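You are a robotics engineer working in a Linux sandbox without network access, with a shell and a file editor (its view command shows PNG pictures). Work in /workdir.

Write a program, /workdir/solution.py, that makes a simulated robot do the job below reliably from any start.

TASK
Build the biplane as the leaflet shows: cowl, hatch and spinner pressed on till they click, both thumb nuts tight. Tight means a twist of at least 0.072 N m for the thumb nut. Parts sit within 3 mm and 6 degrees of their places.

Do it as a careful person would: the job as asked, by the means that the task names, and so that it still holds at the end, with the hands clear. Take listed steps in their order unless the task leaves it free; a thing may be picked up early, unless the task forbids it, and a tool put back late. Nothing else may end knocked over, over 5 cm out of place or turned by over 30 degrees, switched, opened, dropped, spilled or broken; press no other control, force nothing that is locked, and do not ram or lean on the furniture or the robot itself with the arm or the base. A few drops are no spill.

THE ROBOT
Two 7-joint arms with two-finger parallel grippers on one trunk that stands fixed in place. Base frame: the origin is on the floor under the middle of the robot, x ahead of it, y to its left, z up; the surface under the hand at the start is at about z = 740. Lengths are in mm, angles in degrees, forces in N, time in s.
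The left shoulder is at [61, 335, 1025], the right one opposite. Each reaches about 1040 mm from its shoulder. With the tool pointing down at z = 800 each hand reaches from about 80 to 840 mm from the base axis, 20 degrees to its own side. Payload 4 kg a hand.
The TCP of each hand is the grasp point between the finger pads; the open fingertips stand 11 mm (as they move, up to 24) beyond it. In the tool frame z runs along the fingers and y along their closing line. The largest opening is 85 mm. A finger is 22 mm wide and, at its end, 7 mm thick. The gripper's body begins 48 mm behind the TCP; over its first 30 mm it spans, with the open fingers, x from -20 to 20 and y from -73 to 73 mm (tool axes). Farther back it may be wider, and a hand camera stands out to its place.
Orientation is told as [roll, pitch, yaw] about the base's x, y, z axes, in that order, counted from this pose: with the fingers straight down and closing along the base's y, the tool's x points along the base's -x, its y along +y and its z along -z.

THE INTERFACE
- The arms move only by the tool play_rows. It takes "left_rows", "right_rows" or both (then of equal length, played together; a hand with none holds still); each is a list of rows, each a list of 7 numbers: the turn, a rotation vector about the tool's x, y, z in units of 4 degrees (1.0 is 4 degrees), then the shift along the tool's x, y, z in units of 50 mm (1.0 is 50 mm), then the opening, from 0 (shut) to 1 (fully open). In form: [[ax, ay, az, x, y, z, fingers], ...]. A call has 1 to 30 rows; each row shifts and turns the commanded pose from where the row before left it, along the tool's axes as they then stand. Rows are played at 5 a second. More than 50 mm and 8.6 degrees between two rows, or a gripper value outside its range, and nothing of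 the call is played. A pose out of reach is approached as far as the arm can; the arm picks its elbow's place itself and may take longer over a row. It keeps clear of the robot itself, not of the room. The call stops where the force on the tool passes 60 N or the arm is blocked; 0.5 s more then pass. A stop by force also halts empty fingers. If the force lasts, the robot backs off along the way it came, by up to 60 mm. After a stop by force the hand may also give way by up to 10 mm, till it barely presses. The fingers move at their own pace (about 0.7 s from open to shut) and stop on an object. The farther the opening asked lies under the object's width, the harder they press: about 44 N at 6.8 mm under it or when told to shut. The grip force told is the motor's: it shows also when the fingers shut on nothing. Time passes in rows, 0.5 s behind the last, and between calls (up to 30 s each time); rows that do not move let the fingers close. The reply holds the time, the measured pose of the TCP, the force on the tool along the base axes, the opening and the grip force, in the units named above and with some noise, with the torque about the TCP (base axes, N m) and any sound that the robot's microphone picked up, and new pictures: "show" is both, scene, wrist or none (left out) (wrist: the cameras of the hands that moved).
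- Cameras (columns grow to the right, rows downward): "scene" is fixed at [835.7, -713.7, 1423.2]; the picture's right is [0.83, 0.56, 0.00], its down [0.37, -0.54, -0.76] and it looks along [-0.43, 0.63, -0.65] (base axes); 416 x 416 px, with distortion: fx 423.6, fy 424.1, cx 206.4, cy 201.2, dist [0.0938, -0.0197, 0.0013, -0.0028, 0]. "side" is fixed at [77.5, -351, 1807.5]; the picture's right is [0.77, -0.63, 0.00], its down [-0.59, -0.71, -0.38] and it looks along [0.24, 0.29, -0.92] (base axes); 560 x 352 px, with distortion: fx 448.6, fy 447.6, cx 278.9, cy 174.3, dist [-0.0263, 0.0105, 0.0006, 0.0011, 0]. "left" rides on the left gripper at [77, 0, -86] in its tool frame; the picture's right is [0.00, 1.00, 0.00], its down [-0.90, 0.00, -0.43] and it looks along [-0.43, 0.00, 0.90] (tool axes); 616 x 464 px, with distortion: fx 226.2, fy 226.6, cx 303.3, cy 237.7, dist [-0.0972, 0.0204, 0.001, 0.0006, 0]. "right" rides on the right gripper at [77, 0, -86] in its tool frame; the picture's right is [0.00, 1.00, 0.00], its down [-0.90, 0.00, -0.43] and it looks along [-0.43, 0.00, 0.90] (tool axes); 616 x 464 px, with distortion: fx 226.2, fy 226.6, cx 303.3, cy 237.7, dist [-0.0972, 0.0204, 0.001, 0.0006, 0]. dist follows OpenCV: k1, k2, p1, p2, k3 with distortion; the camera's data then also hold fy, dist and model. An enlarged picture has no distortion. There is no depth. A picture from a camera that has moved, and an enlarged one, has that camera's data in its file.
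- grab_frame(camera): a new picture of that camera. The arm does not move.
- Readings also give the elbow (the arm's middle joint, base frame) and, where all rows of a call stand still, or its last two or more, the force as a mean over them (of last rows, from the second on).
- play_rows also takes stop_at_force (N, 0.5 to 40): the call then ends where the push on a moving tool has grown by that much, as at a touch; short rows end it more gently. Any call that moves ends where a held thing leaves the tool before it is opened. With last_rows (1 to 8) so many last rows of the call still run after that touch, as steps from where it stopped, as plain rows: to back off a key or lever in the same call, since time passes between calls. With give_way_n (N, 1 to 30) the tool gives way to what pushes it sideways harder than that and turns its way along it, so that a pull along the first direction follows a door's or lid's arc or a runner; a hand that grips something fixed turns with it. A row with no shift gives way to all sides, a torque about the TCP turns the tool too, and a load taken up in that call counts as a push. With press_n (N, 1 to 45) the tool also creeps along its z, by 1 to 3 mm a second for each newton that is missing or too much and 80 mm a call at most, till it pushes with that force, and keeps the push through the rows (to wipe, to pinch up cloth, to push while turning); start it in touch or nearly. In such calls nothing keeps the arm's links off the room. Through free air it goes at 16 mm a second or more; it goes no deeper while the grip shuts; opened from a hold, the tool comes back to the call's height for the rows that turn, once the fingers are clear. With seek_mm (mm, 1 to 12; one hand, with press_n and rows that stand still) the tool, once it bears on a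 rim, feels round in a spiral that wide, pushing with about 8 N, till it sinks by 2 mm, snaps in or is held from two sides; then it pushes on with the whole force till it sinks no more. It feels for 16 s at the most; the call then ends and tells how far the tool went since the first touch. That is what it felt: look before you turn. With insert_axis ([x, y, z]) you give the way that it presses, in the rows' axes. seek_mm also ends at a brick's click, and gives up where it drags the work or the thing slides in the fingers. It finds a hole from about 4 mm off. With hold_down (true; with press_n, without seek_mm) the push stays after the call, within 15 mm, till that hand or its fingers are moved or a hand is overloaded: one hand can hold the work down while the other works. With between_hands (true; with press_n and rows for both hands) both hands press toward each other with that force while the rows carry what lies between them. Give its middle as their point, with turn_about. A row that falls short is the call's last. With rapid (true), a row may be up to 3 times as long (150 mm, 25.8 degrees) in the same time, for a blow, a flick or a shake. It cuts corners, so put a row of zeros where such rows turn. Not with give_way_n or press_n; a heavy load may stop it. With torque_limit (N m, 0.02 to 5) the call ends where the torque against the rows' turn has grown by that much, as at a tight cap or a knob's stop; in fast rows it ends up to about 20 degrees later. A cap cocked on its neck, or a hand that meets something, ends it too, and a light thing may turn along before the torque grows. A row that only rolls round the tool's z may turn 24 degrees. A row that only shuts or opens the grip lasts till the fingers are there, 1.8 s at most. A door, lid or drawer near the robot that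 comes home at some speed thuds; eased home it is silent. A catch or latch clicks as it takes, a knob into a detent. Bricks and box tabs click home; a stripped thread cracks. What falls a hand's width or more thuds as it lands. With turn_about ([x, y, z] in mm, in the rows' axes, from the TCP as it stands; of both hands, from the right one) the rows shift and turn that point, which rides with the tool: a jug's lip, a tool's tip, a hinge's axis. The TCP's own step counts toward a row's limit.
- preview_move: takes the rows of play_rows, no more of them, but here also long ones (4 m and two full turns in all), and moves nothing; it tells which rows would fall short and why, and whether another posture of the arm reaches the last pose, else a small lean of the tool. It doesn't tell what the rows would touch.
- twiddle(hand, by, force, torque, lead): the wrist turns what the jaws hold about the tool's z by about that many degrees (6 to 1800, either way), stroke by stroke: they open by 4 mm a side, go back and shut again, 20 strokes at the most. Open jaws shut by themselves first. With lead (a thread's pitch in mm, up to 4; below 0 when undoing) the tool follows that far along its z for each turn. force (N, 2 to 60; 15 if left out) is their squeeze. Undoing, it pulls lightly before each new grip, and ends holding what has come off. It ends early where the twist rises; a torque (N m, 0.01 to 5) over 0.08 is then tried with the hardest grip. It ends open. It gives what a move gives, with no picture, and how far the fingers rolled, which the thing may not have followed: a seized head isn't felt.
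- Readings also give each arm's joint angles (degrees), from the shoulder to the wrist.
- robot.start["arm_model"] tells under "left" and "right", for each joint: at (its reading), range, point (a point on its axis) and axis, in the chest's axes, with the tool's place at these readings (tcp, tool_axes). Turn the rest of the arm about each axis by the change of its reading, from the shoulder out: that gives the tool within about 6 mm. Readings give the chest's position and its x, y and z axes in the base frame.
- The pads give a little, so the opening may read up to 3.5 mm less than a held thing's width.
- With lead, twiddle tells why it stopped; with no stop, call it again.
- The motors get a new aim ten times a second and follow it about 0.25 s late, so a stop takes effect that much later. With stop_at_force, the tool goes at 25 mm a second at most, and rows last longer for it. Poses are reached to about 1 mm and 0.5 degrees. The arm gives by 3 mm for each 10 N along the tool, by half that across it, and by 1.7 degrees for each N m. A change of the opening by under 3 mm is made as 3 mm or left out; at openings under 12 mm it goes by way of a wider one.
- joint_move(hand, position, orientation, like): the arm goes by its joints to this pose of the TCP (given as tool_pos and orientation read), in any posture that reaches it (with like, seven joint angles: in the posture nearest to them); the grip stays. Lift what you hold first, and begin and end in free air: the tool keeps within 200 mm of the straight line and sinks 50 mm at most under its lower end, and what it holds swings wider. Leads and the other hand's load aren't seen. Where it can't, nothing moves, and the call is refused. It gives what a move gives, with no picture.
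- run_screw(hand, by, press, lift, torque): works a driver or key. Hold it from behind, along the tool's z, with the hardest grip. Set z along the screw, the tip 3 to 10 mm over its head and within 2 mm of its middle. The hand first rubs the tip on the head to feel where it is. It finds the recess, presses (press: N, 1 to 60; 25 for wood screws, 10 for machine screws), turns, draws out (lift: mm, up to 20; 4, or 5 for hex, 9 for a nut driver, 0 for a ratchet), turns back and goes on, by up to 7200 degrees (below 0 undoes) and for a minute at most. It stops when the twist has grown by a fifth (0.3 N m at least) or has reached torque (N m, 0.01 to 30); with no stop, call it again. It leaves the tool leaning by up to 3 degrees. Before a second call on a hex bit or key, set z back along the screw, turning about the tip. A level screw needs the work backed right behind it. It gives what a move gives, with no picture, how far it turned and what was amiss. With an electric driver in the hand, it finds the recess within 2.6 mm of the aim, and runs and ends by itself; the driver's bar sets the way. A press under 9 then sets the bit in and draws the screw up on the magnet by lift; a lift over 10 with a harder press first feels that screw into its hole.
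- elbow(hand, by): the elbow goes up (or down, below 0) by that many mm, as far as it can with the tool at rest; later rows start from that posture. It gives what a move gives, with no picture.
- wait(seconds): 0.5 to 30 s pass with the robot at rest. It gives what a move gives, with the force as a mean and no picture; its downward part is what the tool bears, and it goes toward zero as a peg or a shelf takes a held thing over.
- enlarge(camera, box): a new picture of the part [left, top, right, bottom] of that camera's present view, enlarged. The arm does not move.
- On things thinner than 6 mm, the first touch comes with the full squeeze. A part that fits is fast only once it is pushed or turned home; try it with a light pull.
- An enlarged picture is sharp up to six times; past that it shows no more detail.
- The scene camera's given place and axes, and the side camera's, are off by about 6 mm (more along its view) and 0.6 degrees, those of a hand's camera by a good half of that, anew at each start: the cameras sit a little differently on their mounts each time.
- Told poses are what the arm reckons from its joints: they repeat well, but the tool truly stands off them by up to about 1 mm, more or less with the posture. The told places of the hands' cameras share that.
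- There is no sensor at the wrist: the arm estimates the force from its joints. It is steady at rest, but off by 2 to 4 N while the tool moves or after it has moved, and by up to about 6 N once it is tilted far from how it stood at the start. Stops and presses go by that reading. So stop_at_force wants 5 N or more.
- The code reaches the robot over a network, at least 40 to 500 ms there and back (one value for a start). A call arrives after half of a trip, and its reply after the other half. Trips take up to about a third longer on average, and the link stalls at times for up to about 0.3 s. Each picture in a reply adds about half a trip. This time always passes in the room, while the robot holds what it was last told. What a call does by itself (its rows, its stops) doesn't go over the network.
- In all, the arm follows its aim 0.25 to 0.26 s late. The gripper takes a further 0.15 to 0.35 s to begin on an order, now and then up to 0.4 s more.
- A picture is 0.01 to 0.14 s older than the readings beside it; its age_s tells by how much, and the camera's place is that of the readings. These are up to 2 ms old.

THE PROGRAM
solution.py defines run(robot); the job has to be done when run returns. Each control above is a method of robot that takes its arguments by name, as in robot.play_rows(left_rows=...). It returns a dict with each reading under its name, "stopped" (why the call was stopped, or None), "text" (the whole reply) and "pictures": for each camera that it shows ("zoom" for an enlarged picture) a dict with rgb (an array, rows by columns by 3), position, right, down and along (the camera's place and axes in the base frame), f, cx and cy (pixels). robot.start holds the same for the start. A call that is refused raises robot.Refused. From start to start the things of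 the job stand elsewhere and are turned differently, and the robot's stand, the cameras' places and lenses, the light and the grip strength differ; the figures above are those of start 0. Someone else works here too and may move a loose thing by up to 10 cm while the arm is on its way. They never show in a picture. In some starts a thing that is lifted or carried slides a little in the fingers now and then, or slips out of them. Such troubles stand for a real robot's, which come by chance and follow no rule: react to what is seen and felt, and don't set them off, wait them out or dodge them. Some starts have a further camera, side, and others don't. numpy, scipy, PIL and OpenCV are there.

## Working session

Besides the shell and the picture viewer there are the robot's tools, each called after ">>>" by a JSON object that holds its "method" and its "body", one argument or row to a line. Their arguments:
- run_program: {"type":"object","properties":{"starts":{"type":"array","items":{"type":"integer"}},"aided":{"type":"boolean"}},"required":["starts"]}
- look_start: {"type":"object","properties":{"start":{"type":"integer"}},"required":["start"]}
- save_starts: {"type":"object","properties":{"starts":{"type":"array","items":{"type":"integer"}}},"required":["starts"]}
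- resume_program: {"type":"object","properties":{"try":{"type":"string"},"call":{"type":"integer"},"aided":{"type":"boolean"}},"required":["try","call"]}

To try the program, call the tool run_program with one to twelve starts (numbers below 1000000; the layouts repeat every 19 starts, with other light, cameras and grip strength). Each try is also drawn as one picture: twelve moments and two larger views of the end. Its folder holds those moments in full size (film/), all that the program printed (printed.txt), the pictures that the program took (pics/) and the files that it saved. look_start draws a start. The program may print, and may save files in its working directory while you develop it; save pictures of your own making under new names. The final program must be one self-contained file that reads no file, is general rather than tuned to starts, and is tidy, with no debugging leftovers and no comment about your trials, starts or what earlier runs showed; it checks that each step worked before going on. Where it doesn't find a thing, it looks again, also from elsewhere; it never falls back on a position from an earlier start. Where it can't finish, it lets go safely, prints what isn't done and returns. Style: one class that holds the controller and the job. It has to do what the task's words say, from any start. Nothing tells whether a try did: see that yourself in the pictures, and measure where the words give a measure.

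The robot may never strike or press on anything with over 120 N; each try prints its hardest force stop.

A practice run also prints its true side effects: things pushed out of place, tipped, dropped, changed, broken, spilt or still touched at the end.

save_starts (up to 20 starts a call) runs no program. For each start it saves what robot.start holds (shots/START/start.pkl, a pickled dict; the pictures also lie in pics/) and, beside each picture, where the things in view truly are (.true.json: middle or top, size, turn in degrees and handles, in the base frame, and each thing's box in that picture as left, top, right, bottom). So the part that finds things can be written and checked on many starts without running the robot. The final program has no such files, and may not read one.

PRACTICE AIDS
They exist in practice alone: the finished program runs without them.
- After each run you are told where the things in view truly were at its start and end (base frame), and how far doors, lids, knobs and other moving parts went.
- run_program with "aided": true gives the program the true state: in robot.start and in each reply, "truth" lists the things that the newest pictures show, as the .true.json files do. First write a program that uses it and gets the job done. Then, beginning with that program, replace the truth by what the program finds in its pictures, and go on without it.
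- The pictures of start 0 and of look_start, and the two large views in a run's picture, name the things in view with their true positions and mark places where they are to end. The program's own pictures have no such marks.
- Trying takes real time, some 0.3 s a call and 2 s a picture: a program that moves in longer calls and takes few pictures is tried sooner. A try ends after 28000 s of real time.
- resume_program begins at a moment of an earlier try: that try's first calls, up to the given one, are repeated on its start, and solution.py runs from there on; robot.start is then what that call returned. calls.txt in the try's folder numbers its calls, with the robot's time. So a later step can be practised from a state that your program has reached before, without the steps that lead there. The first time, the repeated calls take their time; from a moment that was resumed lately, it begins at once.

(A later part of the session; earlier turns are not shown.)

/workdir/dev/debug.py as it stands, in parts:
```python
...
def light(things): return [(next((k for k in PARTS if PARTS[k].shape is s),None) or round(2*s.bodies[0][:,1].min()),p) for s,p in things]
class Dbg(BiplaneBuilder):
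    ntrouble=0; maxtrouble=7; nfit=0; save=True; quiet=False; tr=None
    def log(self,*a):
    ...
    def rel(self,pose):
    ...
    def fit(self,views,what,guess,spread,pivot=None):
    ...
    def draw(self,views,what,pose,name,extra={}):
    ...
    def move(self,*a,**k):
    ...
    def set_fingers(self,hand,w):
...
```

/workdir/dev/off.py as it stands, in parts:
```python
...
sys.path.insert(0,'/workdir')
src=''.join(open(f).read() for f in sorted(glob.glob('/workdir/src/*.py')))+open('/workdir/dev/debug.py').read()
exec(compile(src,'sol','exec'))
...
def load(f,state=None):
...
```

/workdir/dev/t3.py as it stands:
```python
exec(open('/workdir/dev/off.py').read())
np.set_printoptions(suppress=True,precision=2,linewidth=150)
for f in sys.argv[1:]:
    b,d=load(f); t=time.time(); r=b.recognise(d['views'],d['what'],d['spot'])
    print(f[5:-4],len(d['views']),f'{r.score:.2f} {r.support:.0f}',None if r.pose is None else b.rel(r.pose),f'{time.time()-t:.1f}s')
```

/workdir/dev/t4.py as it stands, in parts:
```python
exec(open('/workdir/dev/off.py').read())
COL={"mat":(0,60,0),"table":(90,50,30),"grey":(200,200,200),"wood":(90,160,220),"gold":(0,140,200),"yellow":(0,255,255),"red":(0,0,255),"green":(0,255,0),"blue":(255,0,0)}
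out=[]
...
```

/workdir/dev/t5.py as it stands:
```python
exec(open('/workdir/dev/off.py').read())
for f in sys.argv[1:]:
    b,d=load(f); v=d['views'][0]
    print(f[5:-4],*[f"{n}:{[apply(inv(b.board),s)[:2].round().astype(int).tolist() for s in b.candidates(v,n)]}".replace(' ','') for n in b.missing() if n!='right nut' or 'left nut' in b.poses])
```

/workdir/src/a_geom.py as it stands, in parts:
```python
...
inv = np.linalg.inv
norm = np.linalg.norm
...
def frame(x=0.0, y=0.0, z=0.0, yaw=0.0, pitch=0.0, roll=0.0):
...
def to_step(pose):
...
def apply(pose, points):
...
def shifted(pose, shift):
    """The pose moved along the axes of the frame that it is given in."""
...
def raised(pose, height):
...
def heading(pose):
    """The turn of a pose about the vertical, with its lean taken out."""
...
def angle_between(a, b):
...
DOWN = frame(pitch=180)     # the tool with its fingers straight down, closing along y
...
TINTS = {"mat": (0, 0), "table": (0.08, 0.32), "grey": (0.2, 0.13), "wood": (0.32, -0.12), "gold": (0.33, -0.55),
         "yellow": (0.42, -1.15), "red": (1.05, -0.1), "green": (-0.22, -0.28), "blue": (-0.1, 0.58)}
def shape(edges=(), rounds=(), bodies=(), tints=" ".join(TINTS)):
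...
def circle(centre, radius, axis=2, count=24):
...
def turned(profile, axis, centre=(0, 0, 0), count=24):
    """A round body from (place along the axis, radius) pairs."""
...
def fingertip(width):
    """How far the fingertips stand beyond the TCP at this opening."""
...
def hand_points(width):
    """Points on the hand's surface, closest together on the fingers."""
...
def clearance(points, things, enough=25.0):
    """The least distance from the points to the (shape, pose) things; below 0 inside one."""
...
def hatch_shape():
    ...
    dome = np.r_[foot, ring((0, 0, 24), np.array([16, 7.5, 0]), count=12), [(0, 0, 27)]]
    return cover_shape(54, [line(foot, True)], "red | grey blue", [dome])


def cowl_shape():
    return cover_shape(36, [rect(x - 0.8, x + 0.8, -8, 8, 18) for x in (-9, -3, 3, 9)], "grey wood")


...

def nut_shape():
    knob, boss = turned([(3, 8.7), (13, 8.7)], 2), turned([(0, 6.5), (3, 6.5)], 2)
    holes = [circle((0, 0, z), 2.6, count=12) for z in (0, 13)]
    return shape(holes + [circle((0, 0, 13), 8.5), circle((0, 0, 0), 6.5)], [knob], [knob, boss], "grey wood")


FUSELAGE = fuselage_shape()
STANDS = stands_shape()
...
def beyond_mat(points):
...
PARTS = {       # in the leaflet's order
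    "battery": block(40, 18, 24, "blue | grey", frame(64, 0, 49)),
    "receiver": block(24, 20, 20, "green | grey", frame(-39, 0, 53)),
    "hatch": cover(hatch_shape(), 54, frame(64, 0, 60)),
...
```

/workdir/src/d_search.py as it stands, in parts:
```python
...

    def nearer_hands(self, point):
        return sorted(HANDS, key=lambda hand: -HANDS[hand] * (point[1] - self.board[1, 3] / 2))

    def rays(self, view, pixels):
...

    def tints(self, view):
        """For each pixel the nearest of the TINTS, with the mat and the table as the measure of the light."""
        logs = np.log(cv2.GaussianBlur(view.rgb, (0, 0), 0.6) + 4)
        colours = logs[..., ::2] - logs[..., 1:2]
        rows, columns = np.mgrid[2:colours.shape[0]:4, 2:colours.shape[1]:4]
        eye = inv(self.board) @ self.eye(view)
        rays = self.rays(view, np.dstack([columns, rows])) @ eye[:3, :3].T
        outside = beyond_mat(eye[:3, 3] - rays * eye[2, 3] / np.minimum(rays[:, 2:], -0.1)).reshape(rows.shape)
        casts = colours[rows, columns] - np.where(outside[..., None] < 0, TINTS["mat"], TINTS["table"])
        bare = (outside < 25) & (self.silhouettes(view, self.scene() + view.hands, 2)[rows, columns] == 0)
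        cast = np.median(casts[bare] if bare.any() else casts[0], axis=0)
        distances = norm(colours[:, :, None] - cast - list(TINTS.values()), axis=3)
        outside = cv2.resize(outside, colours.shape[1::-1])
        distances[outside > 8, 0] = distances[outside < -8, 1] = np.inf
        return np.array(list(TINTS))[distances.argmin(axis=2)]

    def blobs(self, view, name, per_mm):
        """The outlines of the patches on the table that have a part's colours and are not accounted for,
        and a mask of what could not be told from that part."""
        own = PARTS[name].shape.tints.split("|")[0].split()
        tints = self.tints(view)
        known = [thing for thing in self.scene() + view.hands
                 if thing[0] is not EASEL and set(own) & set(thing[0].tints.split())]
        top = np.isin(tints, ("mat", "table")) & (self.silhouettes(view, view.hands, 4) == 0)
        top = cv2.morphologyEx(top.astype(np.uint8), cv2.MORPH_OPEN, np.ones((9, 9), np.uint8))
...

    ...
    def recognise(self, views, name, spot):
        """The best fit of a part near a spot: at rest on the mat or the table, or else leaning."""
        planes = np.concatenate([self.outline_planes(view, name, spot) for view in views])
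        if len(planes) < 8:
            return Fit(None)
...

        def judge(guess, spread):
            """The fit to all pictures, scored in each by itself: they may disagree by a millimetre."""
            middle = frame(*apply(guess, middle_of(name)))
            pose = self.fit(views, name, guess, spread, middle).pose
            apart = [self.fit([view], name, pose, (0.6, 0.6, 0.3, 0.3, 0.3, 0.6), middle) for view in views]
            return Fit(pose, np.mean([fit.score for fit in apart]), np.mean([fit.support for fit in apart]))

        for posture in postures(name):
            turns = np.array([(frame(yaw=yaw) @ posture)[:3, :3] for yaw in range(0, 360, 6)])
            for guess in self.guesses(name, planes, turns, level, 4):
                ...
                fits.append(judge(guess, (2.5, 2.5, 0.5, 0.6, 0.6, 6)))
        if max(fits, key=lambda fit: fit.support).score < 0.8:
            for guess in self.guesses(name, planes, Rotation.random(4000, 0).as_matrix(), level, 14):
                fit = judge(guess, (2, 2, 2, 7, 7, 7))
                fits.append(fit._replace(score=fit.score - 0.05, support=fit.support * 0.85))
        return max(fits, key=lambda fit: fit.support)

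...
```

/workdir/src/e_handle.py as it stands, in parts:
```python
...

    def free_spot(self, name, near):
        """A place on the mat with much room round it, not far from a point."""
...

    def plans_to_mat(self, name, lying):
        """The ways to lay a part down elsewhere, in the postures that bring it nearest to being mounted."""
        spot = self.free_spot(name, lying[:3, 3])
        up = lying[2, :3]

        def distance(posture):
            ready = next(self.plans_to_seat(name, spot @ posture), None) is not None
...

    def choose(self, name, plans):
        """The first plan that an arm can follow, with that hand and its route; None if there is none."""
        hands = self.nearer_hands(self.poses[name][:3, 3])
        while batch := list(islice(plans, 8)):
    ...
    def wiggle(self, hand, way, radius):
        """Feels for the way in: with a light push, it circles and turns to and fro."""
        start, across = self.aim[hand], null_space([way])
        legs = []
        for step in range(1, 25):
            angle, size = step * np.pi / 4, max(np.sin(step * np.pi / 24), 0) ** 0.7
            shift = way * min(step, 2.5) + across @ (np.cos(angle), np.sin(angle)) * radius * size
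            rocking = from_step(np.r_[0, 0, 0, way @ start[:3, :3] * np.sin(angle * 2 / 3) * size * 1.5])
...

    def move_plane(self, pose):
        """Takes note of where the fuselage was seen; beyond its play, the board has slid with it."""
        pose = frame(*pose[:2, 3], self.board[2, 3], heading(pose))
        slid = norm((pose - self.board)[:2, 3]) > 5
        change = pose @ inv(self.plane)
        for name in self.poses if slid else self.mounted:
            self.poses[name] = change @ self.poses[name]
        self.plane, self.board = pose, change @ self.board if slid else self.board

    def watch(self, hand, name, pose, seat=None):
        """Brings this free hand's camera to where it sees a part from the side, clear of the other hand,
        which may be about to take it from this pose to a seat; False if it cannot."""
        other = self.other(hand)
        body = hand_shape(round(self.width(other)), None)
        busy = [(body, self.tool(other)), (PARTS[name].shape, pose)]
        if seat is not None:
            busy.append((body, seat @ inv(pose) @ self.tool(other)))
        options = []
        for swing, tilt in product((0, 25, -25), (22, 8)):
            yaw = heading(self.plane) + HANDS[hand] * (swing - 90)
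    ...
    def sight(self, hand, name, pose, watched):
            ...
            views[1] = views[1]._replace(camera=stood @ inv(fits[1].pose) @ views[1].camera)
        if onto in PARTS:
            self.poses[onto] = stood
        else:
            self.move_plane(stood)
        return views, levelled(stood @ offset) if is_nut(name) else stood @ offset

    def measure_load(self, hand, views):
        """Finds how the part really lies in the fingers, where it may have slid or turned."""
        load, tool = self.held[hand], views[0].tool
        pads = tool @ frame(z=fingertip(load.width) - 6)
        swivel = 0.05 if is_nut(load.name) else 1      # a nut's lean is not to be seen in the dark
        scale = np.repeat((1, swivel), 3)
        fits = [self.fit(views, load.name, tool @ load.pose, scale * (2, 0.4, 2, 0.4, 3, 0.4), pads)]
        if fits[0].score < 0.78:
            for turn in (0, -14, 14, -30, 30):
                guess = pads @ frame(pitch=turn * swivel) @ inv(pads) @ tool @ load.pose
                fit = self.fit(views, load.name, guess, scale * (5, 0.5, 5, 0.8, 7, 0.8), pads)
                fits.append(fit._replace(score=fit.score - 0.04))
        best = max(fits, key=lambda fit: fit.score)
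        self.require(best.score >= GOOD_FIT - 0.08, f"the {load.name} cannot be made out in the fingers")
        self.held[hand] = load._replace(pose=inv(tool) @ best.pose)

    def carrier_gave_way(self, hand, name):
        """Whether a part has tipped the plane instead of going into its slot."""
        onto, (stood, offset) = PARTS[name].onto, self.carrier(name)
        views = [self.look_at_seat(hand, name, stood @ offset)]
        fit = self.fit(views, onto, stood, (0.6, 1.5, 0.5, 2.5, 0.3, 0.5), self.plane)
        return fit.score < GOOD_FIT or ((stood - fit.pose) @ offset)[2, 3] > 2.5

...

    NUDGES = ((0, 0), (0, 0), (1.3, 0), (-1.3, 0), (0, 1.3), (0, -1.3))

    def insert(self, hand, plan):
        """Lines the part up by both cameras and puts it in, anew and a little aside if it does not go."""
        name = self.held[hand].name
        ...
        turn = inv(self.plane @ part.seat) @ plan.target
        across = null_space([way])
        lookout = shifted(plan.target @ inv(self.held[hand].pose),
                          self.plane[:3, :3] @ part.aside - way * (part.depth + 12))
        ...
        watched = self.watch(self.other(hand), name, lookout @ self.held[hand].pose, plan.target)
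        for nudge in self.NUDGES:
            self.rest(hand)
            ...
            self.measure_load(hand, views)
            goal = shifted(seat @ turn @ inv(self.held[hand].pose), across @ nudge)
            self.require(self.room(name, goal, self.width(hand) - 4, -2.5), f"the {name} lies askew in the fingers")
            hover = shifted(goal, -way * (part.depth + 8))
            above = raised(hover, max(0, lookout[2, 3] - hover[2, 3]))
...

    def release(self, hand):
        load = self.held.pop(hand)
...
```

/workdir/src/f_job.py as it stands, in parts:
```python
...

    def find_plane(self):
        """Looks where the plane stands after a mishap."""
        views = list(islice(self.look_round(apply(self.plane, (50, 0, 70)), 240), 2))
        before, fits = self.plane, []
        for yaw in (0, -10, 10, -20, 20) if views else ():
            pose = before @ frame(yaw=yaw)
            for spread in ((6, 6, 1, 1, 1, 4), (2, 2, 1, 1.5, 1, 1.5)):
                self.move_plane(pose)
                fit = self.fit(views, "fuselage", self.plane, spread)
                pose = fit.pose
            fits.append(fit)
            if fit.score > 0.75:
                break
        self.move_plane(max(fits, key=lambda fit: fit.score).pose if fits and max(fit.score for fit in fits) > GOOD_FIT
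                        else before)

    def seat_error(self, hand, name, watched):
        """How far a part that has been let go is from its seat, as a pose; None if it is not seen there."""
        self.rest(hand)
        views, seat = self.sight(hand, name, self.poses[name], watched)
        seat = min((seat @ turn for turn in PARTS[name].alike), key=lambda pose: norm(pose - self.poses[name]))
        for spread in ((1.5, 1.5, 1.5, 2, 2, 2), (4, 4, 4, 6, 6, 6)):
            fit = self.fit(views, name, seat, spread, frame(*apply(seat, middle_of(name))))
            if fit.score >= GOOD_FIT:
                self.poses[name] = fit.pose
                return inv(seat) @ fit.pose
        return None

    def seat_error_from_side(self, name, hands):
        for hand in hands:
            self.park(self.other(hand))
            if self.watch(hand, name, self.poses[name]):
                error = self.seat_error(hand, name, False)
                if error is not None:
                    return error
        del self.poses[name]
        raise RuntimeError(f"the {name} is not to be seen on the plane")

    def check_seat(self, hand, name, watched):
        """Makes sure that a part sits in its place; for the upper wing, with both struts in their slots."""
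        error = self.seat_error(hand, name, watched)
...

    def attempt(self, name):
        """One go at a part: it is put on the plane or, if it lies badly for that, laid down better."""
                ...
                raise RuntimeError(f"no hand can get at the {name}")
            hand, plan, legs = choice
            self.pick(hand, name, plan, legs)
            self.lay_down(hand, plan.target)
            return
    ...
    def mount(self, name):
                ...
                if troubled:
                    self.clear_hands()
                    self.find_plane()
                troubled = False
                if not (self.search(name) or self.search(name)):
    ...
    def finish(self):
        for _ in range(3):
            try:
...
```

View /tmp/m.jpg

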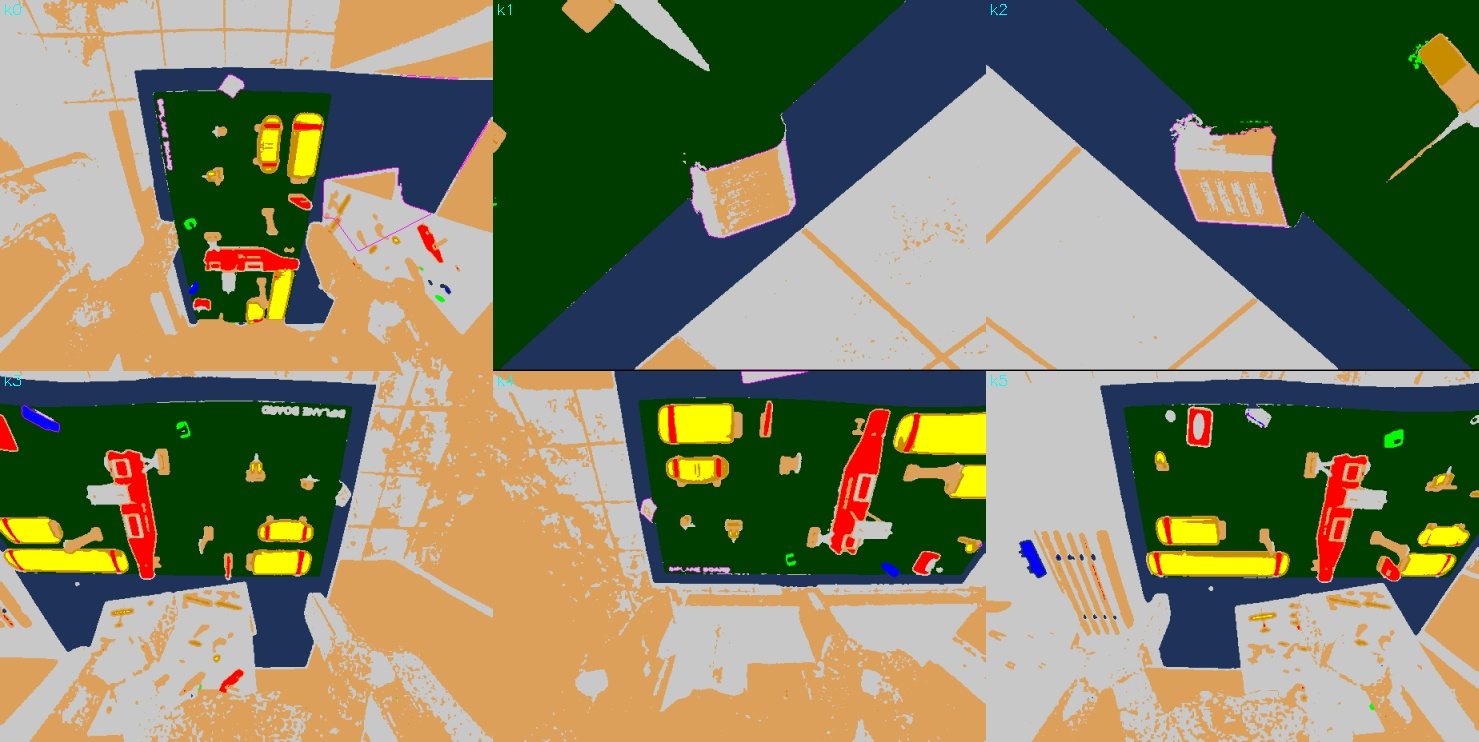

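```bash
cd /workdir; python3 - <<'E'
def sub(f,a,b):
    s=open(f).read(); assert s.count(a)==1,(f,a,s.count(a)); open(f,'w').write(s.replace(a,b))
sub('src/d_search.py','''        distances = norm(colours[:, :, None] - cast - list(TINTS.values()), axis=3)
        outside = cv2.resize(outside, colours.shape[1::-1])
        distances[outside > 8, 0] = distances[outside < -8, 1] = np.inf
        return np.array(list(TINTS))[distances.argmin(axis=2)]
''','''        tints = np.array(list(TINTS))[norm(colours[:, :, None] - cast - list(TINTS.values()), axis=3).argmin(axis=2)]
        outside = cv2.resize(outside, colours.shape[1::-1])
        return np.where((tints == "mat") & (outside < 14) | (tints == "table") & (outside > -8), "bare", tints)
''')
sub('src/d_search.py','''"""For each pixel the nearest of the TINTS, with the mat and the table as the measure of the light."""''',
'''"""For each pixel the nearest of the TINTS, or "bare" for the mat and the table themselves, which are
        the measure of the light."""''')
sub('src/d_search.py','''np.isin(tints, ("mat", "table")) & (''','''(tints == "bare") & (''')
sub('src/a_geom.py','''for x in (-9, -3, 3, 9)], "grey wood")''','''for x in (-9, -3, 3, 9)], "grey wood mat")''')
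sub('src/a_geom.py','"blue | grey"','"blue table | grey"')
sub('src/a_geom.py','"green | grey"','"green mat | grey"')
sub('src/a_geom.py','"red | grey blue"','"red | grey blue table"')
E
sed -i 's/COL={"mat":(0,60,0)/COL={"bare":(0,0,0),"mat":(0,90,0)/' dev/t4.py
cat > /tmp/t.py <<'E'
exec(open('/workdir/dev/off.py').read())
np.set_printoptions(suppress=True,precision=1,linewidth=150)
for f in sys.argv[1:]:
    b,d=load(f); name=d['what']; views=d['views']; spot=d['spot']
    planes=np.concatenate([b.outline_planes(v,name,spot) for v in views]); print(len(planes))
    turns=Rotation.random(20000,0).as_matrix()
    ups=np.array([p[2,:3] for p in postures(name)])
    turns=turns[(turns[:,2]@ups[0])>np.cos(np.radians(45))]
    t=time.time(); res=[]
    for i,g in enumerate(b.guesses(name,planes,turns,b.ground(spot),40)):
        m=frame(*apply(g,middle_of(name))); r=b.fit(views,name,g,(3,3,3,8,8,8),m); 
        r=b.fit(views,name,r.pose,(1.5,1.5,1.5,4,4,4),m)
        res.append((round(r.score,2),i,b.rel(r.pose)))
    res.sort(key=lambda x:-x[0]); print(len(turns),len(res),time.time()-t); [print(*r) for r in res[:5]]
E
r=runs/029_start102; python3 /tmp/t.py $r/f041*.pkl $r/f075*.pkl $r/f090*.pkl
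```

```text
40
2956 18 2.704594850540161
0.44 14 [  4.5 417.   11.3 161.1 -44.5  13.1]
0.42 3 [  7.3 418.   15.3 134.   69.4 -12.4]
0.41 10 [  10.5  416.8   14.8   83.7 -136.8   22.6]
0.36 9 [   8.3  421.     6.6   81.8 -145.7   53.8]
0.36 17 [  8.1 419.1  10.  -74.2 152.9 -48.8]
40
2956 19 2.9741735458374023
0.4 7 [  4.1 416.8  12.8 161.5 -43.6  12.4]
0.39 9 [   7.9  422.3    5.    77.5 -140.3   33.7]
0.37 5 [  7.  419.5   7.  123.4  72.   -8.4]
0.36 8 [  5.4 419.2  13.5 145.7 -41.8   5.2]
0.34 12 [  3.9 418.8   8.4  53.4 129.5 -23.3]
40
2956 21 3.330772876739502
0.43 20 [  4.3 416.8  12.2  45.9 156.2 -18.4]
0.41 3 [  7.8 420.8   6.5 125.1  71.5  -6.8]
0.37 16 [  3.2 418.3   8.5  33.6 139.8 -43.8]
0.35 7 [  3.8 418.5   9.   48.9 132.7 -28.3]
0.35 10 [  8.  419.2   9.8 134.   63.2   6. ]
```

```bash
cd /workdir; sed -i 's/turns\[(turns\[:,2\]@ups\[0\])/turns[(turns[:,2,2])/' /tmp/t.py; cat >> /tmp/t.py <<'E'
    for yaw in (60,120):
      g=b.board@frame(6,415,8,roll=-27)@frame(yaw=yaw)@frame(z=-9); m=frame(*apply(g,middle_of(name)))
      for sp in ((3,3,3,8,8,8),(1.5,1.5,1.5,4,4,4)): r=b.fit(views,name,g,sp,m); g=r.pose
      print('true',r.score,b.rel(g))
      if yaw==60: b.draw(views,name,g,'/tmp/q')
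E
r=runs/029_start102; python3 /tmp/t.py $r/f041*.pkl; python3 dev/mont.py /tmp/m.jpg 2 1 /tmp/q_0.jpg /tmp/q_1.jpg
```

```text
40
2917 19 4.334017992019653
0.92 0 [  5.5 410.5   0.2 -25.4  13.2  56.1]
0.92 7 [   5.5  410.5    0.2  -15.4  -29.7 -120. ]
0.92 12 [   5.5  410.6    0.1  -15.6  -29.2 -120. ]
0.91 11 [  5.5 410.5   0.2 -25.5  13.1  56. ]
0.42 5 [  7.8 414.2  -2.  -27.1  18.4  58.9]
true 0.9137199434229137 [  5.5 410.5   0.2 -25.4  13.2  56. ]
true 0.26762589928057556 [ 11.4 411.4   0.9 -24.3  31.6 135.1]
```

View /tmp/m.jpg

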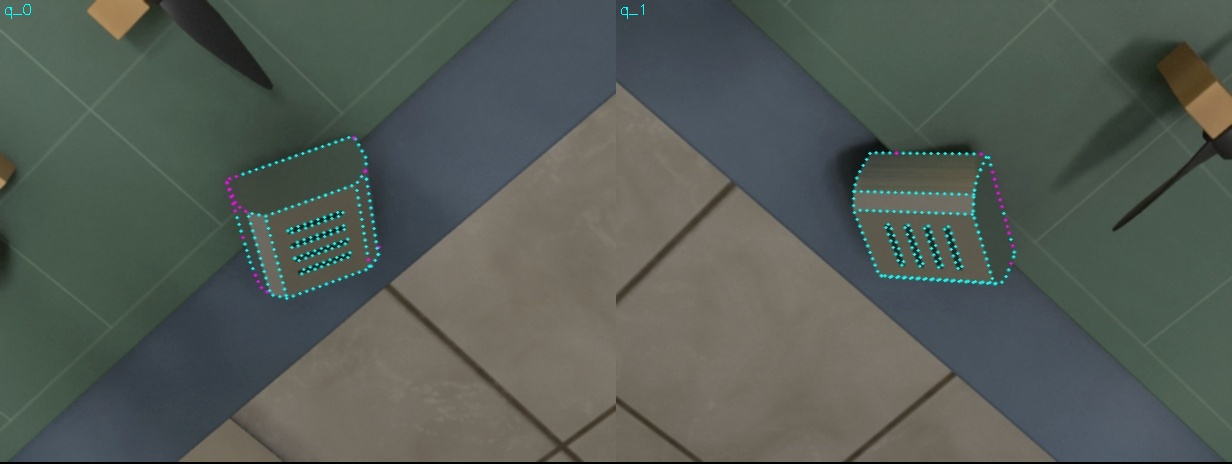

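```bash
cd /workdir; python3 - <<'E'
def sub(f,a,b):
    s=open(f).read(); assert s.count(a)==1,(f,a,s.count(a)); open(f,'w').write(s.replace(a,b))
sub('src/d_search.py','''        if max(fits, key=lambda fit: fit.support).score < 0.8:
            for guess in self.guesses(name, planes, Rotation.random(4000, 0).as_matrix(), level, 14):
                fit = judge(guess, (2, 2, 2, 7, 7, 7))
                fits.append(fit._replace(score=fit.score - 0.05, support=fit.support * 0.85))
''','''        turns = Rotation.random(12000, 0).as_matrix()
        for some, count in ((turns[turns[:, 2, 2] > 0.7], 10), (turns[:5000], 20)):
            if max(fits, key=lambda fit: fit.support).score < 0.75:
                for guess in self.guesses(name, planes, some, level, count):
                    fit = judge(guess, (3, 3, 3, 8, 8, 8), (1.5, 1.5, 1.5, 4, 4, 4))
                    if min(corner[2] - self.ground(corner) for corner in self.corners(name, fit.pose)) > -2.5:
                        fits.append(fit._replace(score=fit.score - 0.05, support=fit.support * 0.8))
''')
sub('src/d_search.py','''        def judge(guess, spread):''','''        def judge(pose, *spreads):''')
sub('src/d_search.py','''            middle = frame(*apply(guess, middle_of(name)))
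            pose = self.fit(views, name, guess, spread, middle).pose
''','''            middle = frame(*apply(pose, middle_of(name)))
            for spread in spreads:
                pose = self.fit(views, name, pose, spread, middle).pose
''')
E
cat >> dev/t3.py <<'E'

    if r.pose is not None: b.draw(d['views'],d['what'],r.pose,'/tmp/q'+str(sys.argv.index(f)))
E
python3 dev/t3.py runs/029_start106/f030*.pkl runs/029_start106/f021*.pkl runs/029_start102/f041*.pkl; python3 dev/mont.py /tmp/m.jpg 4 .7 /tmp/q1_0.jpg /tmp/q1_1.jpg /tmp/q2_0.jpg /tmp/q2_1.jpg
```

```text
029_start106/f030_Rrightnut 2 0.67 41 [-177.5 -326.1    1.   167.2   62.9   -5.5] 3.8s
029_start106/f021_Rleftnut 2 0.78 62 [   4.7 -142.     0.5    0.     0.    -6.8] 1.4s
029_start102/f041_Rcowl 2 0.87 236 [   5.5  410.5    0.2  -15.4  -29.7 -120. ] 5.4s
```

View /tmp/m.jpg

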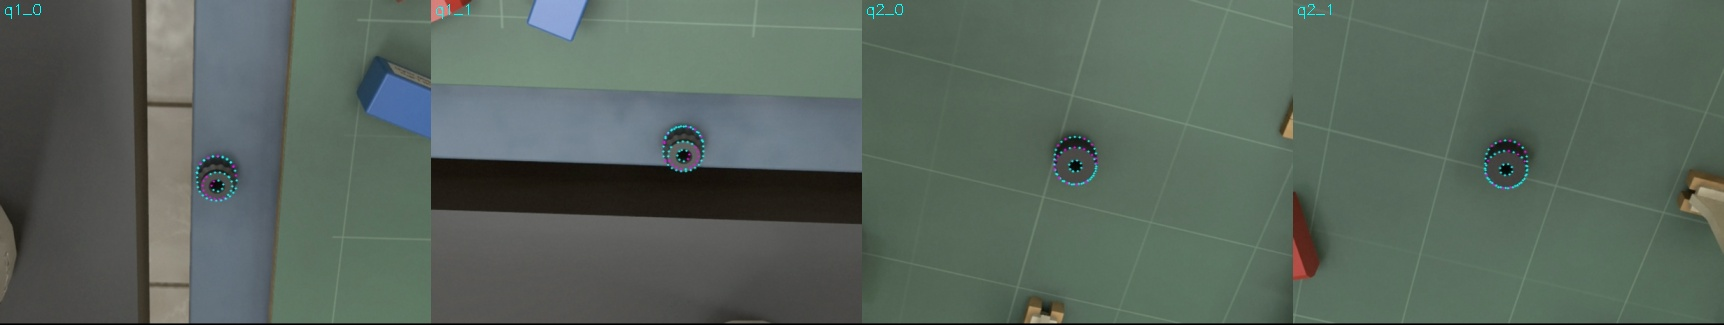

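```bash
cd /workdir; cat > /tmp/t.py <<'E'
exec(open('/workdir/dev/off.py').read())
rows=[]
for f in sys.argv[1:]:
    b,d=load(f); name=d['what']; r=b.recognise(d['views'],name,d['spot']); row=[]
    for v in d['views']:
        c=b.project(v,apply(r.pose,(0,0,6.5))); M=np.array([[4,0,200-4*c[0]],[0,4,200-4*c[1]]])
        im=cv2.warpAffine(v.rgb,M,(400,400),flags=cv2.INTER_CUBIC); im=np.ascontiguousarray((255*np.clip(im/140,0,1)**.7).astype(np.uint8)[:,:,::-1]); o=im.copy()
        P,D=b.edge_points(v,shape_of(name),r.pose,[],3)
        for p in b.project(v,apply(r.pose,P)): cv2.circle(o,tuple((M@np.r_[p,1]).round().astype(int)),1,(0,255,255),-1)
        row+=[im,o]
    rows.append(np.hstack(row))
cv2.imwrite('/tmp/m.jpg',np.vstack(rows))
E
python3 /tmp/t.py runs/029_start106/f030*.pkl runs/029_start106/f021*.pkl
```

```text
(no output)
```

View /tmp/m.jpg

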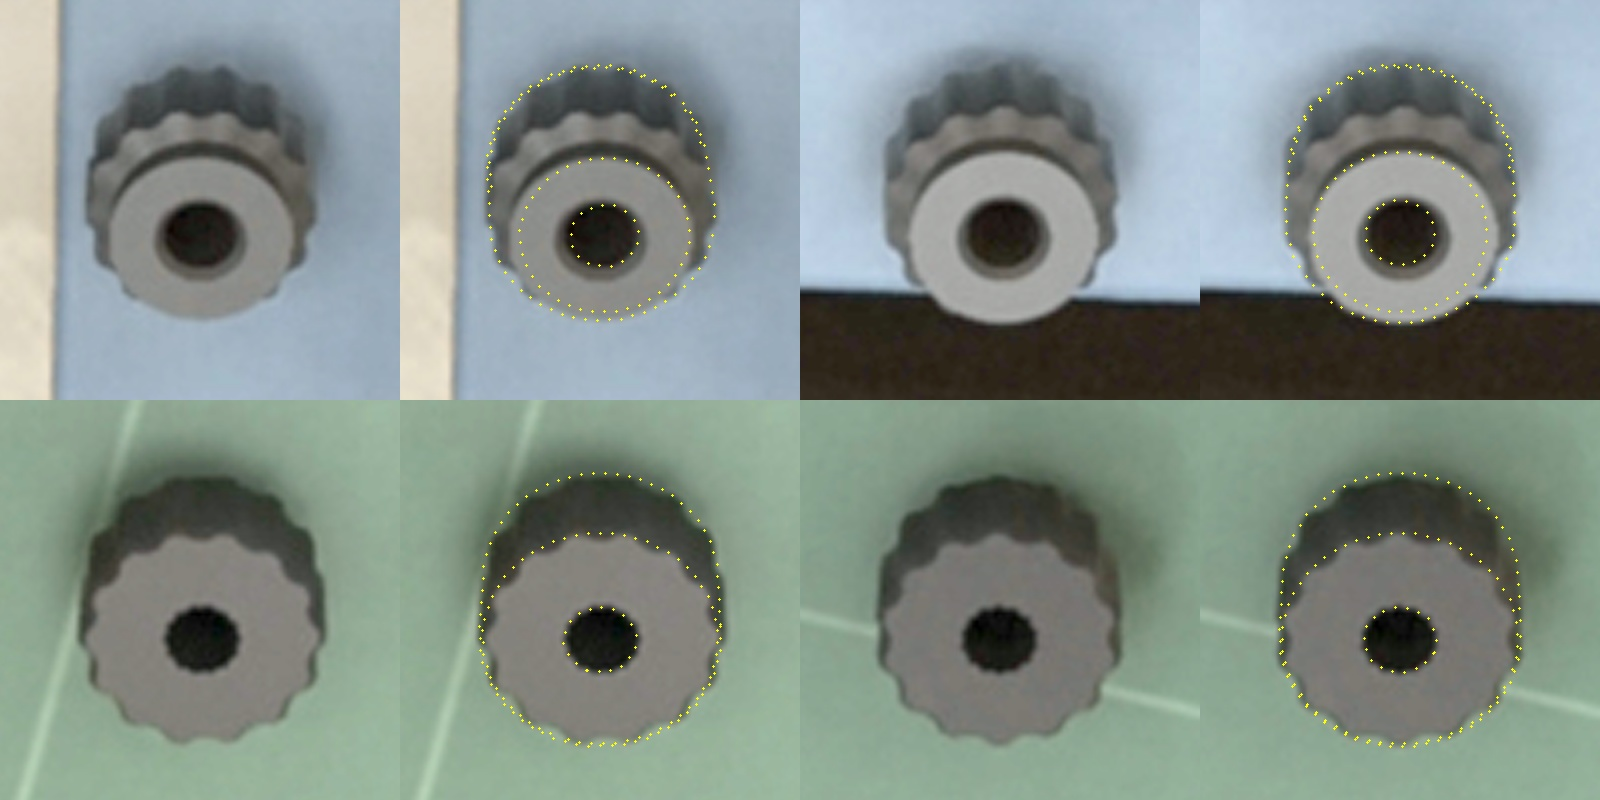

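```bash
cd /workdir; cat > /tmp/t.py <<'E'
exec(open('/workdir/dev/off.py').read())
def mk(rk,rb,zb,rh,rt):
    knob, boss = turned([(zb, rk), (13, rk)], 2), turned([(0, rb), (zb, rb)], 2)
    return shape([circle((0,0,13),2.6,count=12),circle((0,0,0),rh,count=12),circle((0,0,13),rt),circle((0,0,zb),rt),circle((0,0,0),rb),circle((0,0,zb),rb)],[knob],[knob,boss],'grey wood')
D=[load(f) for f in sys.argv[1:]]
for pr in [(8.7,7,3,3.4,8.5),(8.7,7,4,3.4,8.5),(8.5,7,4,3.4,8.4),(8.5,7,3.5,3.4,8.4),(8.5,7,4.5,3.4,8.4),(8.5,7,5,3.4,8.4),(8.6,7,4,3.3,8.5),(8.6,7,4,2.8,8.5)]:
    for n in ('left nut','right nut'): PARTS[n]=PARTS[n]._replace(shape=mk(*pr))
    out=[]
    for (b,d),xy in zip(D,[(-177.5,-326.1,-12),(4.7,-142,0)]):
        for g in (frame(),frame(z=13,roll=180)):
            g=b.board@frame(*xy)@g; m=frame(*apply(g,(0,0,6.5))); r=b.fit(d['views'],d['what'],g,(2.5,2.5,.5,.6,.6,6),m)
            a=[b.fit([v],d['what'],r.pose,(.6,.6,.3,.3,.3,.6),m) for v in d['views']]
            out.append(f"{np.mean([x.score for x in a]):.2f}/{np.mean([x.support for x in a]):.0f} z{b.rel(r.pose)[2]}")
    print(pr,out)
E
python3 /tmp/t.py runs/029_start106/f030*.pkl runs/029_start106/f021*.pkl
```

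```text
(8.7, 7, 3, 3.4, 8.5) ['0.69/48 z-12.6', '0.83/119 z1.3', '0.81/82 z0.5', '0.53/12 z13.1']
(8.7, 7, 4, 3.4, 8.5) ['0.76/68 z-11.8', '0.87/128 z1.5', '0.85/98 z0.2', '0.44/-24 z13.1']
(8.5, 7, 4, 3.4, 8.4) ['0.69/51 z-12.2', '0.75/84 z1.3', '0.73/64 z0.4', '0.48/-8 z13.2']
(8.5, 7, 3.5, 3.4, 8.4) ['0.69/51 z-12.1', '0.80/106 z1.5', '0.82/89 z0.4', '0.51/2 z13.3']
(8.5, 7, 4.5, 3.4, 8.4) ['0.64/37 z-12.0', '0.74/78 z1.3', '0.69/52 z0.4', '0.49/-4 z13.2']
(8.5, 7, 5, 3.4, 8.4) ['0.58/22 z-12.1', '0.74/77 z1.3', '0.65/42 z0.5', '0.46/-12 z13.1']
(8.6, 7, 4, 3.3, 8.5) ['0.76/70 z-12.0', '0.84/116 z1.3', '0.82/92 z0.3', '0.48/-8 z13.2']
(8.6, 7, 4, 2.8, 8.5) ['0.75/66 z-12.0', '0.76/88 z1.2', '0.82/92 z0.2', '0.50/0 z13.1']
```

```bash
cd /workdir; python3 - <<'E'
def sub(f,a,b):
    s=open(f).read(); assert s.count(a)==1,(f,a,s.count(a)); open(f,'w').write(s.replace(a,b))
def between(f,a,b,new):
    s=open(f).read(); i=s.index(a); j=s.index(b,i) if b else len(s); open(f,'w').write(s[:i]+new+s[j:])
A,B,C,D,E,F=['src/'+n for n in ('a_geom.py','b_motion.py','c_vision.py','d_search.py','e_handle.py','f_job.py')]
between(A,'def nut_shape','FUSELAGE =','''def nut_shape():
    knob, boss = turned([(4, 8.7), (13, 8.7)], 2), turned([(0, 7), (4, 7)], 2)
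    rims = [circle((0, 0, z), radius) for z, radius in ((0, 3.4), (0, 7), (4, 7), (4, 8.5), (13, 8.5), (13, 2.6))]
    return shape(rims, [knob], [knob, boss], "grey wood")


''')
between(D,'    def tints(self','    def blobs(','''    def tints(self, view):
        """For each pixel the nearest of the TINTS, or "bare" for the table and the mat with its lettering.
        These are the measure of the light."""
        logs = np.log(cv2.GaussianBlur(view.rgb, (0, 0), 0.6) + 4)
        colours, size = logs[..., ::2] - logs[..., 1:2], logs.shape[1::-1]
        rows, columns = np.mgrid[2:size[1]:4, 2:size[0]:4]
        eye = inv(self.board) @ self.eye(view)
        rays = self.rays(view, np.dstack([columns, rows])).reshape(*rows.shape, 3) @ eye[:3, :3].T
        points = eye[:3, 3] - rays * eye[2, 3] / np.minimum(rays[..., 2:], -0.1)
        outside = beyond_mat(points)
        casts = colours[rows, columns] - np.where(outside[..., None] < 0, TINTS["mat"], TINTS["table"])
        free = (outside < 25) & (self.silhouettes(view, self.scene() + view.hands, 2)[rows, columns] == 0)
        free |= not free.any()
        cast, light = np.median(casts[free], axis=0), np.median(logs[rows, columns, 1][free])
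        tints = np.array(list(TINTS))[norm(colours[:, :, None] - cast - list(TINTS.values()), axis=3).argmin(axis=2)]
        outside, points = cv2.resize(outside, size), cv2.resize(points, size)
        lettering = (np.abs(points[..., :2] - (-134, 314)) < (11, 78)).all(axis=2) & (logs[..., 1] > light - 0.15)
        return np.where((tints == "mat") & (outside < 14) | (tints == "table") & (outside > -8)
                        | np.isin(tints, ("grey", "wood")) & lettering, "bare", tints)

''')
sub(D,'''        for posture in postures(name):
            turns''','''        if PARTS[name].stand is not None and norm(spot - apply(self.board @ PARTS[name].stand, middle_of(name))) < 25:
            fits.append(judge(self.board @ PARTS[name].stand, (6, 6, 1, 1, 1, 4), (2, 2, 1, 1, 1, 2)))
        for posture in postures(name):
            turns''')
sub(D,"for view in views])\n        if len(planes) < 8","for view in views])\n        if len(planes) < 8")
sub(D,'''    def nearer_hands(self, point):
        return sorted(HANDS, key=lambda hand: -HANDS[hand] * (point[1] - self.board[1, 3] / 2))
''','''    def nearer_hands(self, point, name=None):
        """The hands, the one on a point's side first; for a part that goes far to one side, the one on that."""
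        seat = apply(PARTS[name].seat, middle_of(name))[1] if name else 0
        side = seat if abs(seat) > 50 else point[1] - self.board[1, 3] / 2
        return sorted(HANDS, key=lambda hand: -HANDS[hand] * side)
''')
sub(E,"hands = self.nearer_hands(self.poses[name][:3, 3])","hands = self.nearer_hands(self.poses[name][:3, 3], name)")
between(E,'    def free_spot(','    def choose(','''    def finished_plane(self):
        """The (shape, pose) of the parts as they will sit on the plane."""
        return [(part.shape, self.plane @ part.seat) for part in PARTS.values()]

    def free_spot(self, name, near):
        """A place on the mat with much room round it, now and later, not far from a point."""
        things = self.scene(name) + self.finished_plane()
        spots = [apply(self.board, (x, y, 0)) for x in range(-100, 161, 20) for y in range(-340, 341, 20)]
        return frame(*max(spots, key=lambda spot: clearance([spot + (0, 0, z) for z in (5, 30, 116)], things, 80)
                          - 0.08 * norm(spot - near)))

    def resting_places(self, name, near, step):
        """For each posture of a part the poses, step degrees apart, in which it can be laid down.  A wing
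        goes back on its rests."""
        if "wing" in name or name == "tailplane":
            return [[self.board @ PARTS[name].stand]]
        spot = self.free_spot(name, near)
        return [[spot @ frame(yaw=yaw) @ posture for yaw in range(0, 360, step)] for posture in postures(name)]

    def plans_to_mat(self, name, lying):
        """The ways to lay a part down elsewhere, in the postures that bring it nearest to being mounted."""
        def distance(places):
            ready = next(self.plans_to_seat(name, places[0]), None) is not None
            same = min(angle_between(lying[2, :3], (places[0] @ turn)[2, :3]) for turn in PARTS[name].alike) < 20
            return angle_between(places[0][2, :3], (0, 0, 1)) + (0 if ready else 400 if same else 200)

        for places in sorted(self.resting_places(name, lying[:3, 3], 90), key=distance):
            for plans in islice(zip_longest(*(self.plans(name, lying, place) for place in places)), 24 // len(places)):
                yield from filter(None, plans)

''')
sub(E,'''        start, across = self.aim[hand], null_space([way])
''','''        start, across = self.aim[hand], null_space([way])
        depth = 2.5 if way[2] < -0.5 else 1.0      # sideways the arm is stiffer, and the plane less firm
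''')
sub(E,"way * min(step, 2.5)","way * min(step, depth)")
between(E,'    def move_plane(','    def watch(','''    def move_plane(self, pose):
        """Takes note of where the fuselage was seen.  In its chocks it stands level, and if it has gone
        lengthwise by more than its play, the board has slid with it."""
        if self.in_chocks(pose):
            pose = frame(*pose[:2, 3], self.board[2, 3], heading(pose))
            along = (inv(self.board) @ pose)[0, 3]
            slide = self.board[:3, 0] * (along - np.clip(along, -1.5, 1.5))
            self.board = shifted(self.board, slide)
            for name in set(self.poses) - set(self.mounted):
                self.poses[name] = shifted(self.poses[name], slide)
        for name in self.mounted:
            self.poses[name] = pose @ inv(self.plane) @ self.poses[name]
        self.plane = pose

    def in_chocks(self, pose):
        _, across, height, roll, _, yaw = to_step(inv(self.board) @ pose)
        return abs(across) < 4.5 and height < 2 and abs(roll) < 1.5 and abs(yaw) < 2

''')
sub(E,'''        if onto in PARTS:
            self.poses[onto] = stood
''','''        if onto in PARTS:
            self.move_plane(shifted(self.plane, ((stood - self.poses[onto]) @ offset)[:3, 3] * (1, 1, 0)))
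            self.poses[onto] = stood
''')
between(E,'    def measure_load(','    def carrier_gave_way(','''    def measure_load(self, hand, views):
        """Finds how the part really lies in the fingers, where it may have slid or turned."""
        load, tool = self.held[hand], views[0].tool
        pads = tool @ frame(z=fingertip(load.width) - 6)
        swivel = 0.05 if is_nut(load.name) else 1      # a nut's lean is not to be seen in the dark
        rocking = 5 if load.width > 40 else 0.6        # what is held by its thin edges can also rock

        def fit(guess, spread):
            return self.fit(views, load.name, guess, np.repeat((1, swivel), 3) * spread, pads)

        best = first = fit(tool @ load.pose, (2, 0.4, 2, 0.4, 3, 0.4))
        for turn in (0, -14, 14, -30, 30) if first.score < 0.78 else ():
            rough = fit(pads @ frame(pitch=turn * swivel) @ inv(pads) @ tool @ load.pose, (5, 0.5, 5, rocking, 7, 0.8))
            fine = fit(rough.pose, (1, 0.3, 1, rocking / 4, 1.5, 0.3))
            if fine.score > first.score + 0.05 and fine.support > best.support:
                best = fine
        change = to_step(inv(pads) @ best.pose @ inv(tool @ load.pose) @ pads)
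        slid = norm(change[:3]) > 3 or norm(change[3:]) > 4
        self.held[hand] = load._replace(pose=inv(tool) @ best.pose)
        self.require(best.score >= GOOD_FIT + (0.12 if slid else -0.05), f"the {load.name} is unclear in the fingers")

''')
sub(E,'''    NUDGES = ((0, 0), (0, 0), (1.3, 0), (-1.3, 0), (0, 1.3), (0, -1.3))

''','')
sub(E,"anew and a little aside if it does not go.","anew if it does not go.")
sub(E,'''        across = null_space([way])
        lookout''','''        lookout''')
sub(E,"for nudge in self.NUDGES:","for _ in range(3):")
sub(E,'''            goal = shifted(seat @ turn @ inv(self.held[hand].pose), across @ nudge)
            self.require(self.room(name, goal, self.width(hand) - 4, -2.5), f"the {name} lies askew in the fingers")
''','''            goal = seat @ turn @ inv(self.held[hand].pose)
            self.require(self.room(name, goal, self.held[hand].width, -1), f"the {name} lies askew in the fingers")
''')
between(F,'    def find_plane(','    def seat_error(','''    def find_plane(self):
        """Looks where the plane stands after a mishap."""
        views = list(islice(self.look_round(apply(self.plane, (50, 0, 70)), 240), 2))
        best = Fit(self.plane)
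        for yaw in (0, -10, 10, -20, 20) if views else ():
            self.move_plane(best.pose @ frame(yaw=yaw) if best.score < GOOD_FIT else best.pose)
            fit = Fit(self.plane)
            for spread in ((6, 6, 2, 2, 1, 4), (2, 2, 1, 1.5, 1, 1.5)):
                fit = self.fit(views, "fuselage", fit.pose, spread)
            if fit.score > max(GOOD_FIT, best.score):
                best = fit
            if best.score > 0.75:
                break
        self.move_plane(best.pose)

    def put_plane_back(self):
        """Lifts the plane by its fuselage and stands it in its chocks again."""
        for hand, yaw in product(self.nearer_hands(self.plane[:3, 3]), (180, 0)):
            grip = frame(64, 0, 44, yaw) @ DOWN @ frame(z=-fingertip(38))
            self.park(self.other(hand))
            self.opening[hand] = 60
            if self.travel(hand, self.plane @ grip @ frame(z=-45), [self.plane @ grip, self.board @ grip]):
                self.require(self.move(hand, self.plane @ grip, 4, stop_at_force=8), "the fingers met the plane")
                self.set_fingers(hand, 0)
                self.move(hand, raised(self.aim[hand], 16), 2)
                self.move(hand, raised(self.board @ grip, 14), 2)
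                self.push(hand, raised(self.board @ grip, -1))
                self.move_plane(self.tool(hand) @ inv(grip))
                self.set_fingers(hand, 60)
                self.withdraw(hand)
                return

    def recover(self):
        self.clear_hands()
        self.find_plane()
        for _ in range(2):
            if not self.in_chocks(self.plane):
                self.put_plane_back()
                self.find_plane()

''')
between(F,'    def attempt(','        hand, plan, legs = choice\n        self.pick(hand, name, plan, legs)\n        watched','''    def shift(self, name):
        """Lays a part down in a better place or posture; False if no hand can get at it."""
        choice = self.choose(name, self.plans_to_mat(name, self.poses[name]))
        if choice:
            hand, plan, legs = choice
            self.pick(hand, name, plan, legs)
            self.lay_down(hand, plan.target)
        return choice is not None

    def attempt(self, name):
        """One go at a part: it is put on the plane or, if it lies badly for that, laid down better.  Before
        a wing, the nuts are taken from where the wings would cover them."""
        for nut in filter(is_nut, self.poses) if "wing" in name else ():
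            above = self.poses[nut][:3, 3] + (0, 0, 116)
            if clearance([above], self.finished_plane(), 65) < 65 and self.shift(nut):
                return
        choice = self.choose(name, self.plans_to_seat(name, self.poses[name]))
        if choice is None:
            if not self.shift(name):
                del self.poses[name]
                raise RuntimeError(f"no hand can get at the {name}")
            return
''')
sub(F,'''                spot = self.free_spot(name, lying[:3, 3])
                targets = [spot @ frame(yaw=yaw) @ posture @ turn for posture in postures(name)
                           for yaw in range(0, 360, 30) for turn in PARTS[name].alike]
''','''                targets = [place @ turn for places in self.resting_places(name, lying[:3, 3], 30)
                           for place in places for turn in PARTS[name].alike]
''')
sub(F,'''                    self.clear_hands()
                    self.find_plane()
                troubled''','''                    self.recover()
                troubled''')
sub('dev/debug.py','''    def release(self''','''    def feed(self,hand,goal):
        self.log('feed clearance',clearance(apply(goal,hand_points(round(self.held[hand].width))),self.scene(),9)); return super().feed(hand,goal)
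    def find_plane(self):
        super().find_plane(); self.log('PLANE',self.rel(self.plane),self.in_chocks(self.plane))
    def release(self''')
sub('dev/debug.py','maxtrouble=7','maxtrouble=10')
E
python3 dev/t5.py runs/029_start102/f0[0-4]*_search.pkl runs/029_start106/f0[0-4]*_search.pkl;  python3 dev/t3.py runs/029_start10[126]/f0[01]*_R*.pkl | cut -c1-120; ls runs/029_start101/state*
```

```text
029_start102/f011_search battery:[[-130,-164],[-113,-271]] receiver:[[-104,104]] hatch:[[-111,-270]] cowl:[[-134,-267],[-90,-256]] leftnut:[[-90,-287],[-130,-321],[-121,-173],[-90,-256],[-114,-271],[-95,-272],[-124,-246],[-110,-248],[-113,-290],[238,-260]]
029_start102/f024_search battery:[[-129,-173]] cowl:[[6,419]] rightnut:[[-138,390],[239,-246]]
029_start102/f030_search cowl:[[-176,-25],[-178,-94],[-177,-212]]
029_start102/f033_search cowl:[[8,415]]
029_start102/f037_search cowl:[]
029_start102/f038_search cowl:[]
029_start102/f039_search cowl:[[-179,-170]]
029_start102/f040_search cowl:[[6,417]]
029_start106/f011_search battery:[[-103,-281],[-99,-213]] receiver:[[26,335]] hatch:[[-97,-213]] cowl:[[-114,148],[-96,-213],[-92,-209]] leftnut:[[6,-142],[-92,-209],[-173,-322]]
029_start106/f024_search rightnut:[[-137,391]]
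029_start106/f025_search rightnut:[[-171,-322],[-133,383]]
029_start106/f029_search rightnut:[[-175,-310]]
029_start101/f012_Rbattery 2 0.93 145 [  17.  -279.3   -0.4   -0.     0.1 -104.9] 2.9s
029_start101/f014_Rreceiver 2 0.97 122 [  4.  314.5   0.7   0.1   0.   90.4] 2.4s
029_start101/f016_Rhatch 2 0.95 396 [-112.4 -232.5    0.5   -0.2    0.   153.6] 2.8s
029_start101/f018_Rcowl 2 0.37 -12 [-171.4  -29.    16.2    1.2   79.8    1.1] 11.2s
029_start102/f013_Rreceiver 2 0.96 121 [-104.6   99.6    1.    -0.1   -0.    18.2] 2.0s
029_start102/f015_Rhatch 2 0.93 370 [-109.1 -269.4    0.9   -0.2    0.1  172.8] 2.8s
029_start102/f017_Rcowl 2 0.34 -54 [-133.3 -161.    18.2  155.4   90.8    0.1] 10.7s
029_start102/f019_Rleftnut 2 0.84 97 [-128.8 -320.5    0.6    0.    -0.1  174.6] 1.7s
029_start106/f012_Rbattery 2 0.86 120 [-100.6 -279.6    0.6   -0.1    0.1  -20.5] 2.7s
029_start106/f014_Rreceiver 2 0.97 122 [ 22.2 327.4   0.3   0.3   0.    6. ] 2.4s
029_start106/f016_Rhatch 2 0.95 366 [ -95.7 -212.5    0.2   -0.2   -0.    25.3] 3.0s
029_start106/f018_Rcowl 2 0.90 285 [-114.1  137.8    0.8    0.5   -0.1 -106.8] 2.6s
runs/029_start101/state_1090.pkl
runs/029_start101/state_137.pkl
runs/029_start101/state_195.pkl
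runs/029_start101/state_233.pkl
runs/029_start101/state_304.pkl
runs/029_start101/state_337.pkl
runs/029_start101/state_441.pkl
runs/029_start101/state_48.pkl
runs/029_start101/state_794.pkl
runs/029_start101/state_826.pkl
runs/029_start101/state_857.pkl
```

```bash
cd /workdir; sed -i 's/(-134, 314)) < (11, 78)/(-134, 318)) < (12, 84)/' src/d_search.py; r=runs/029_start101; python3 dev/t4.py $r/f018*.pkl runs/029_start102/f030_search.pkl; python3 dev/mont.py /tmp/m.jpg 3 .7 /tmp/k0.png /tmp/k1.png /tmp/k2.png $r/f018*_0.jpg $r/f018*_1.jpg runs/029_start102/f030_search_0.jpg
```

```text
(no output)
```

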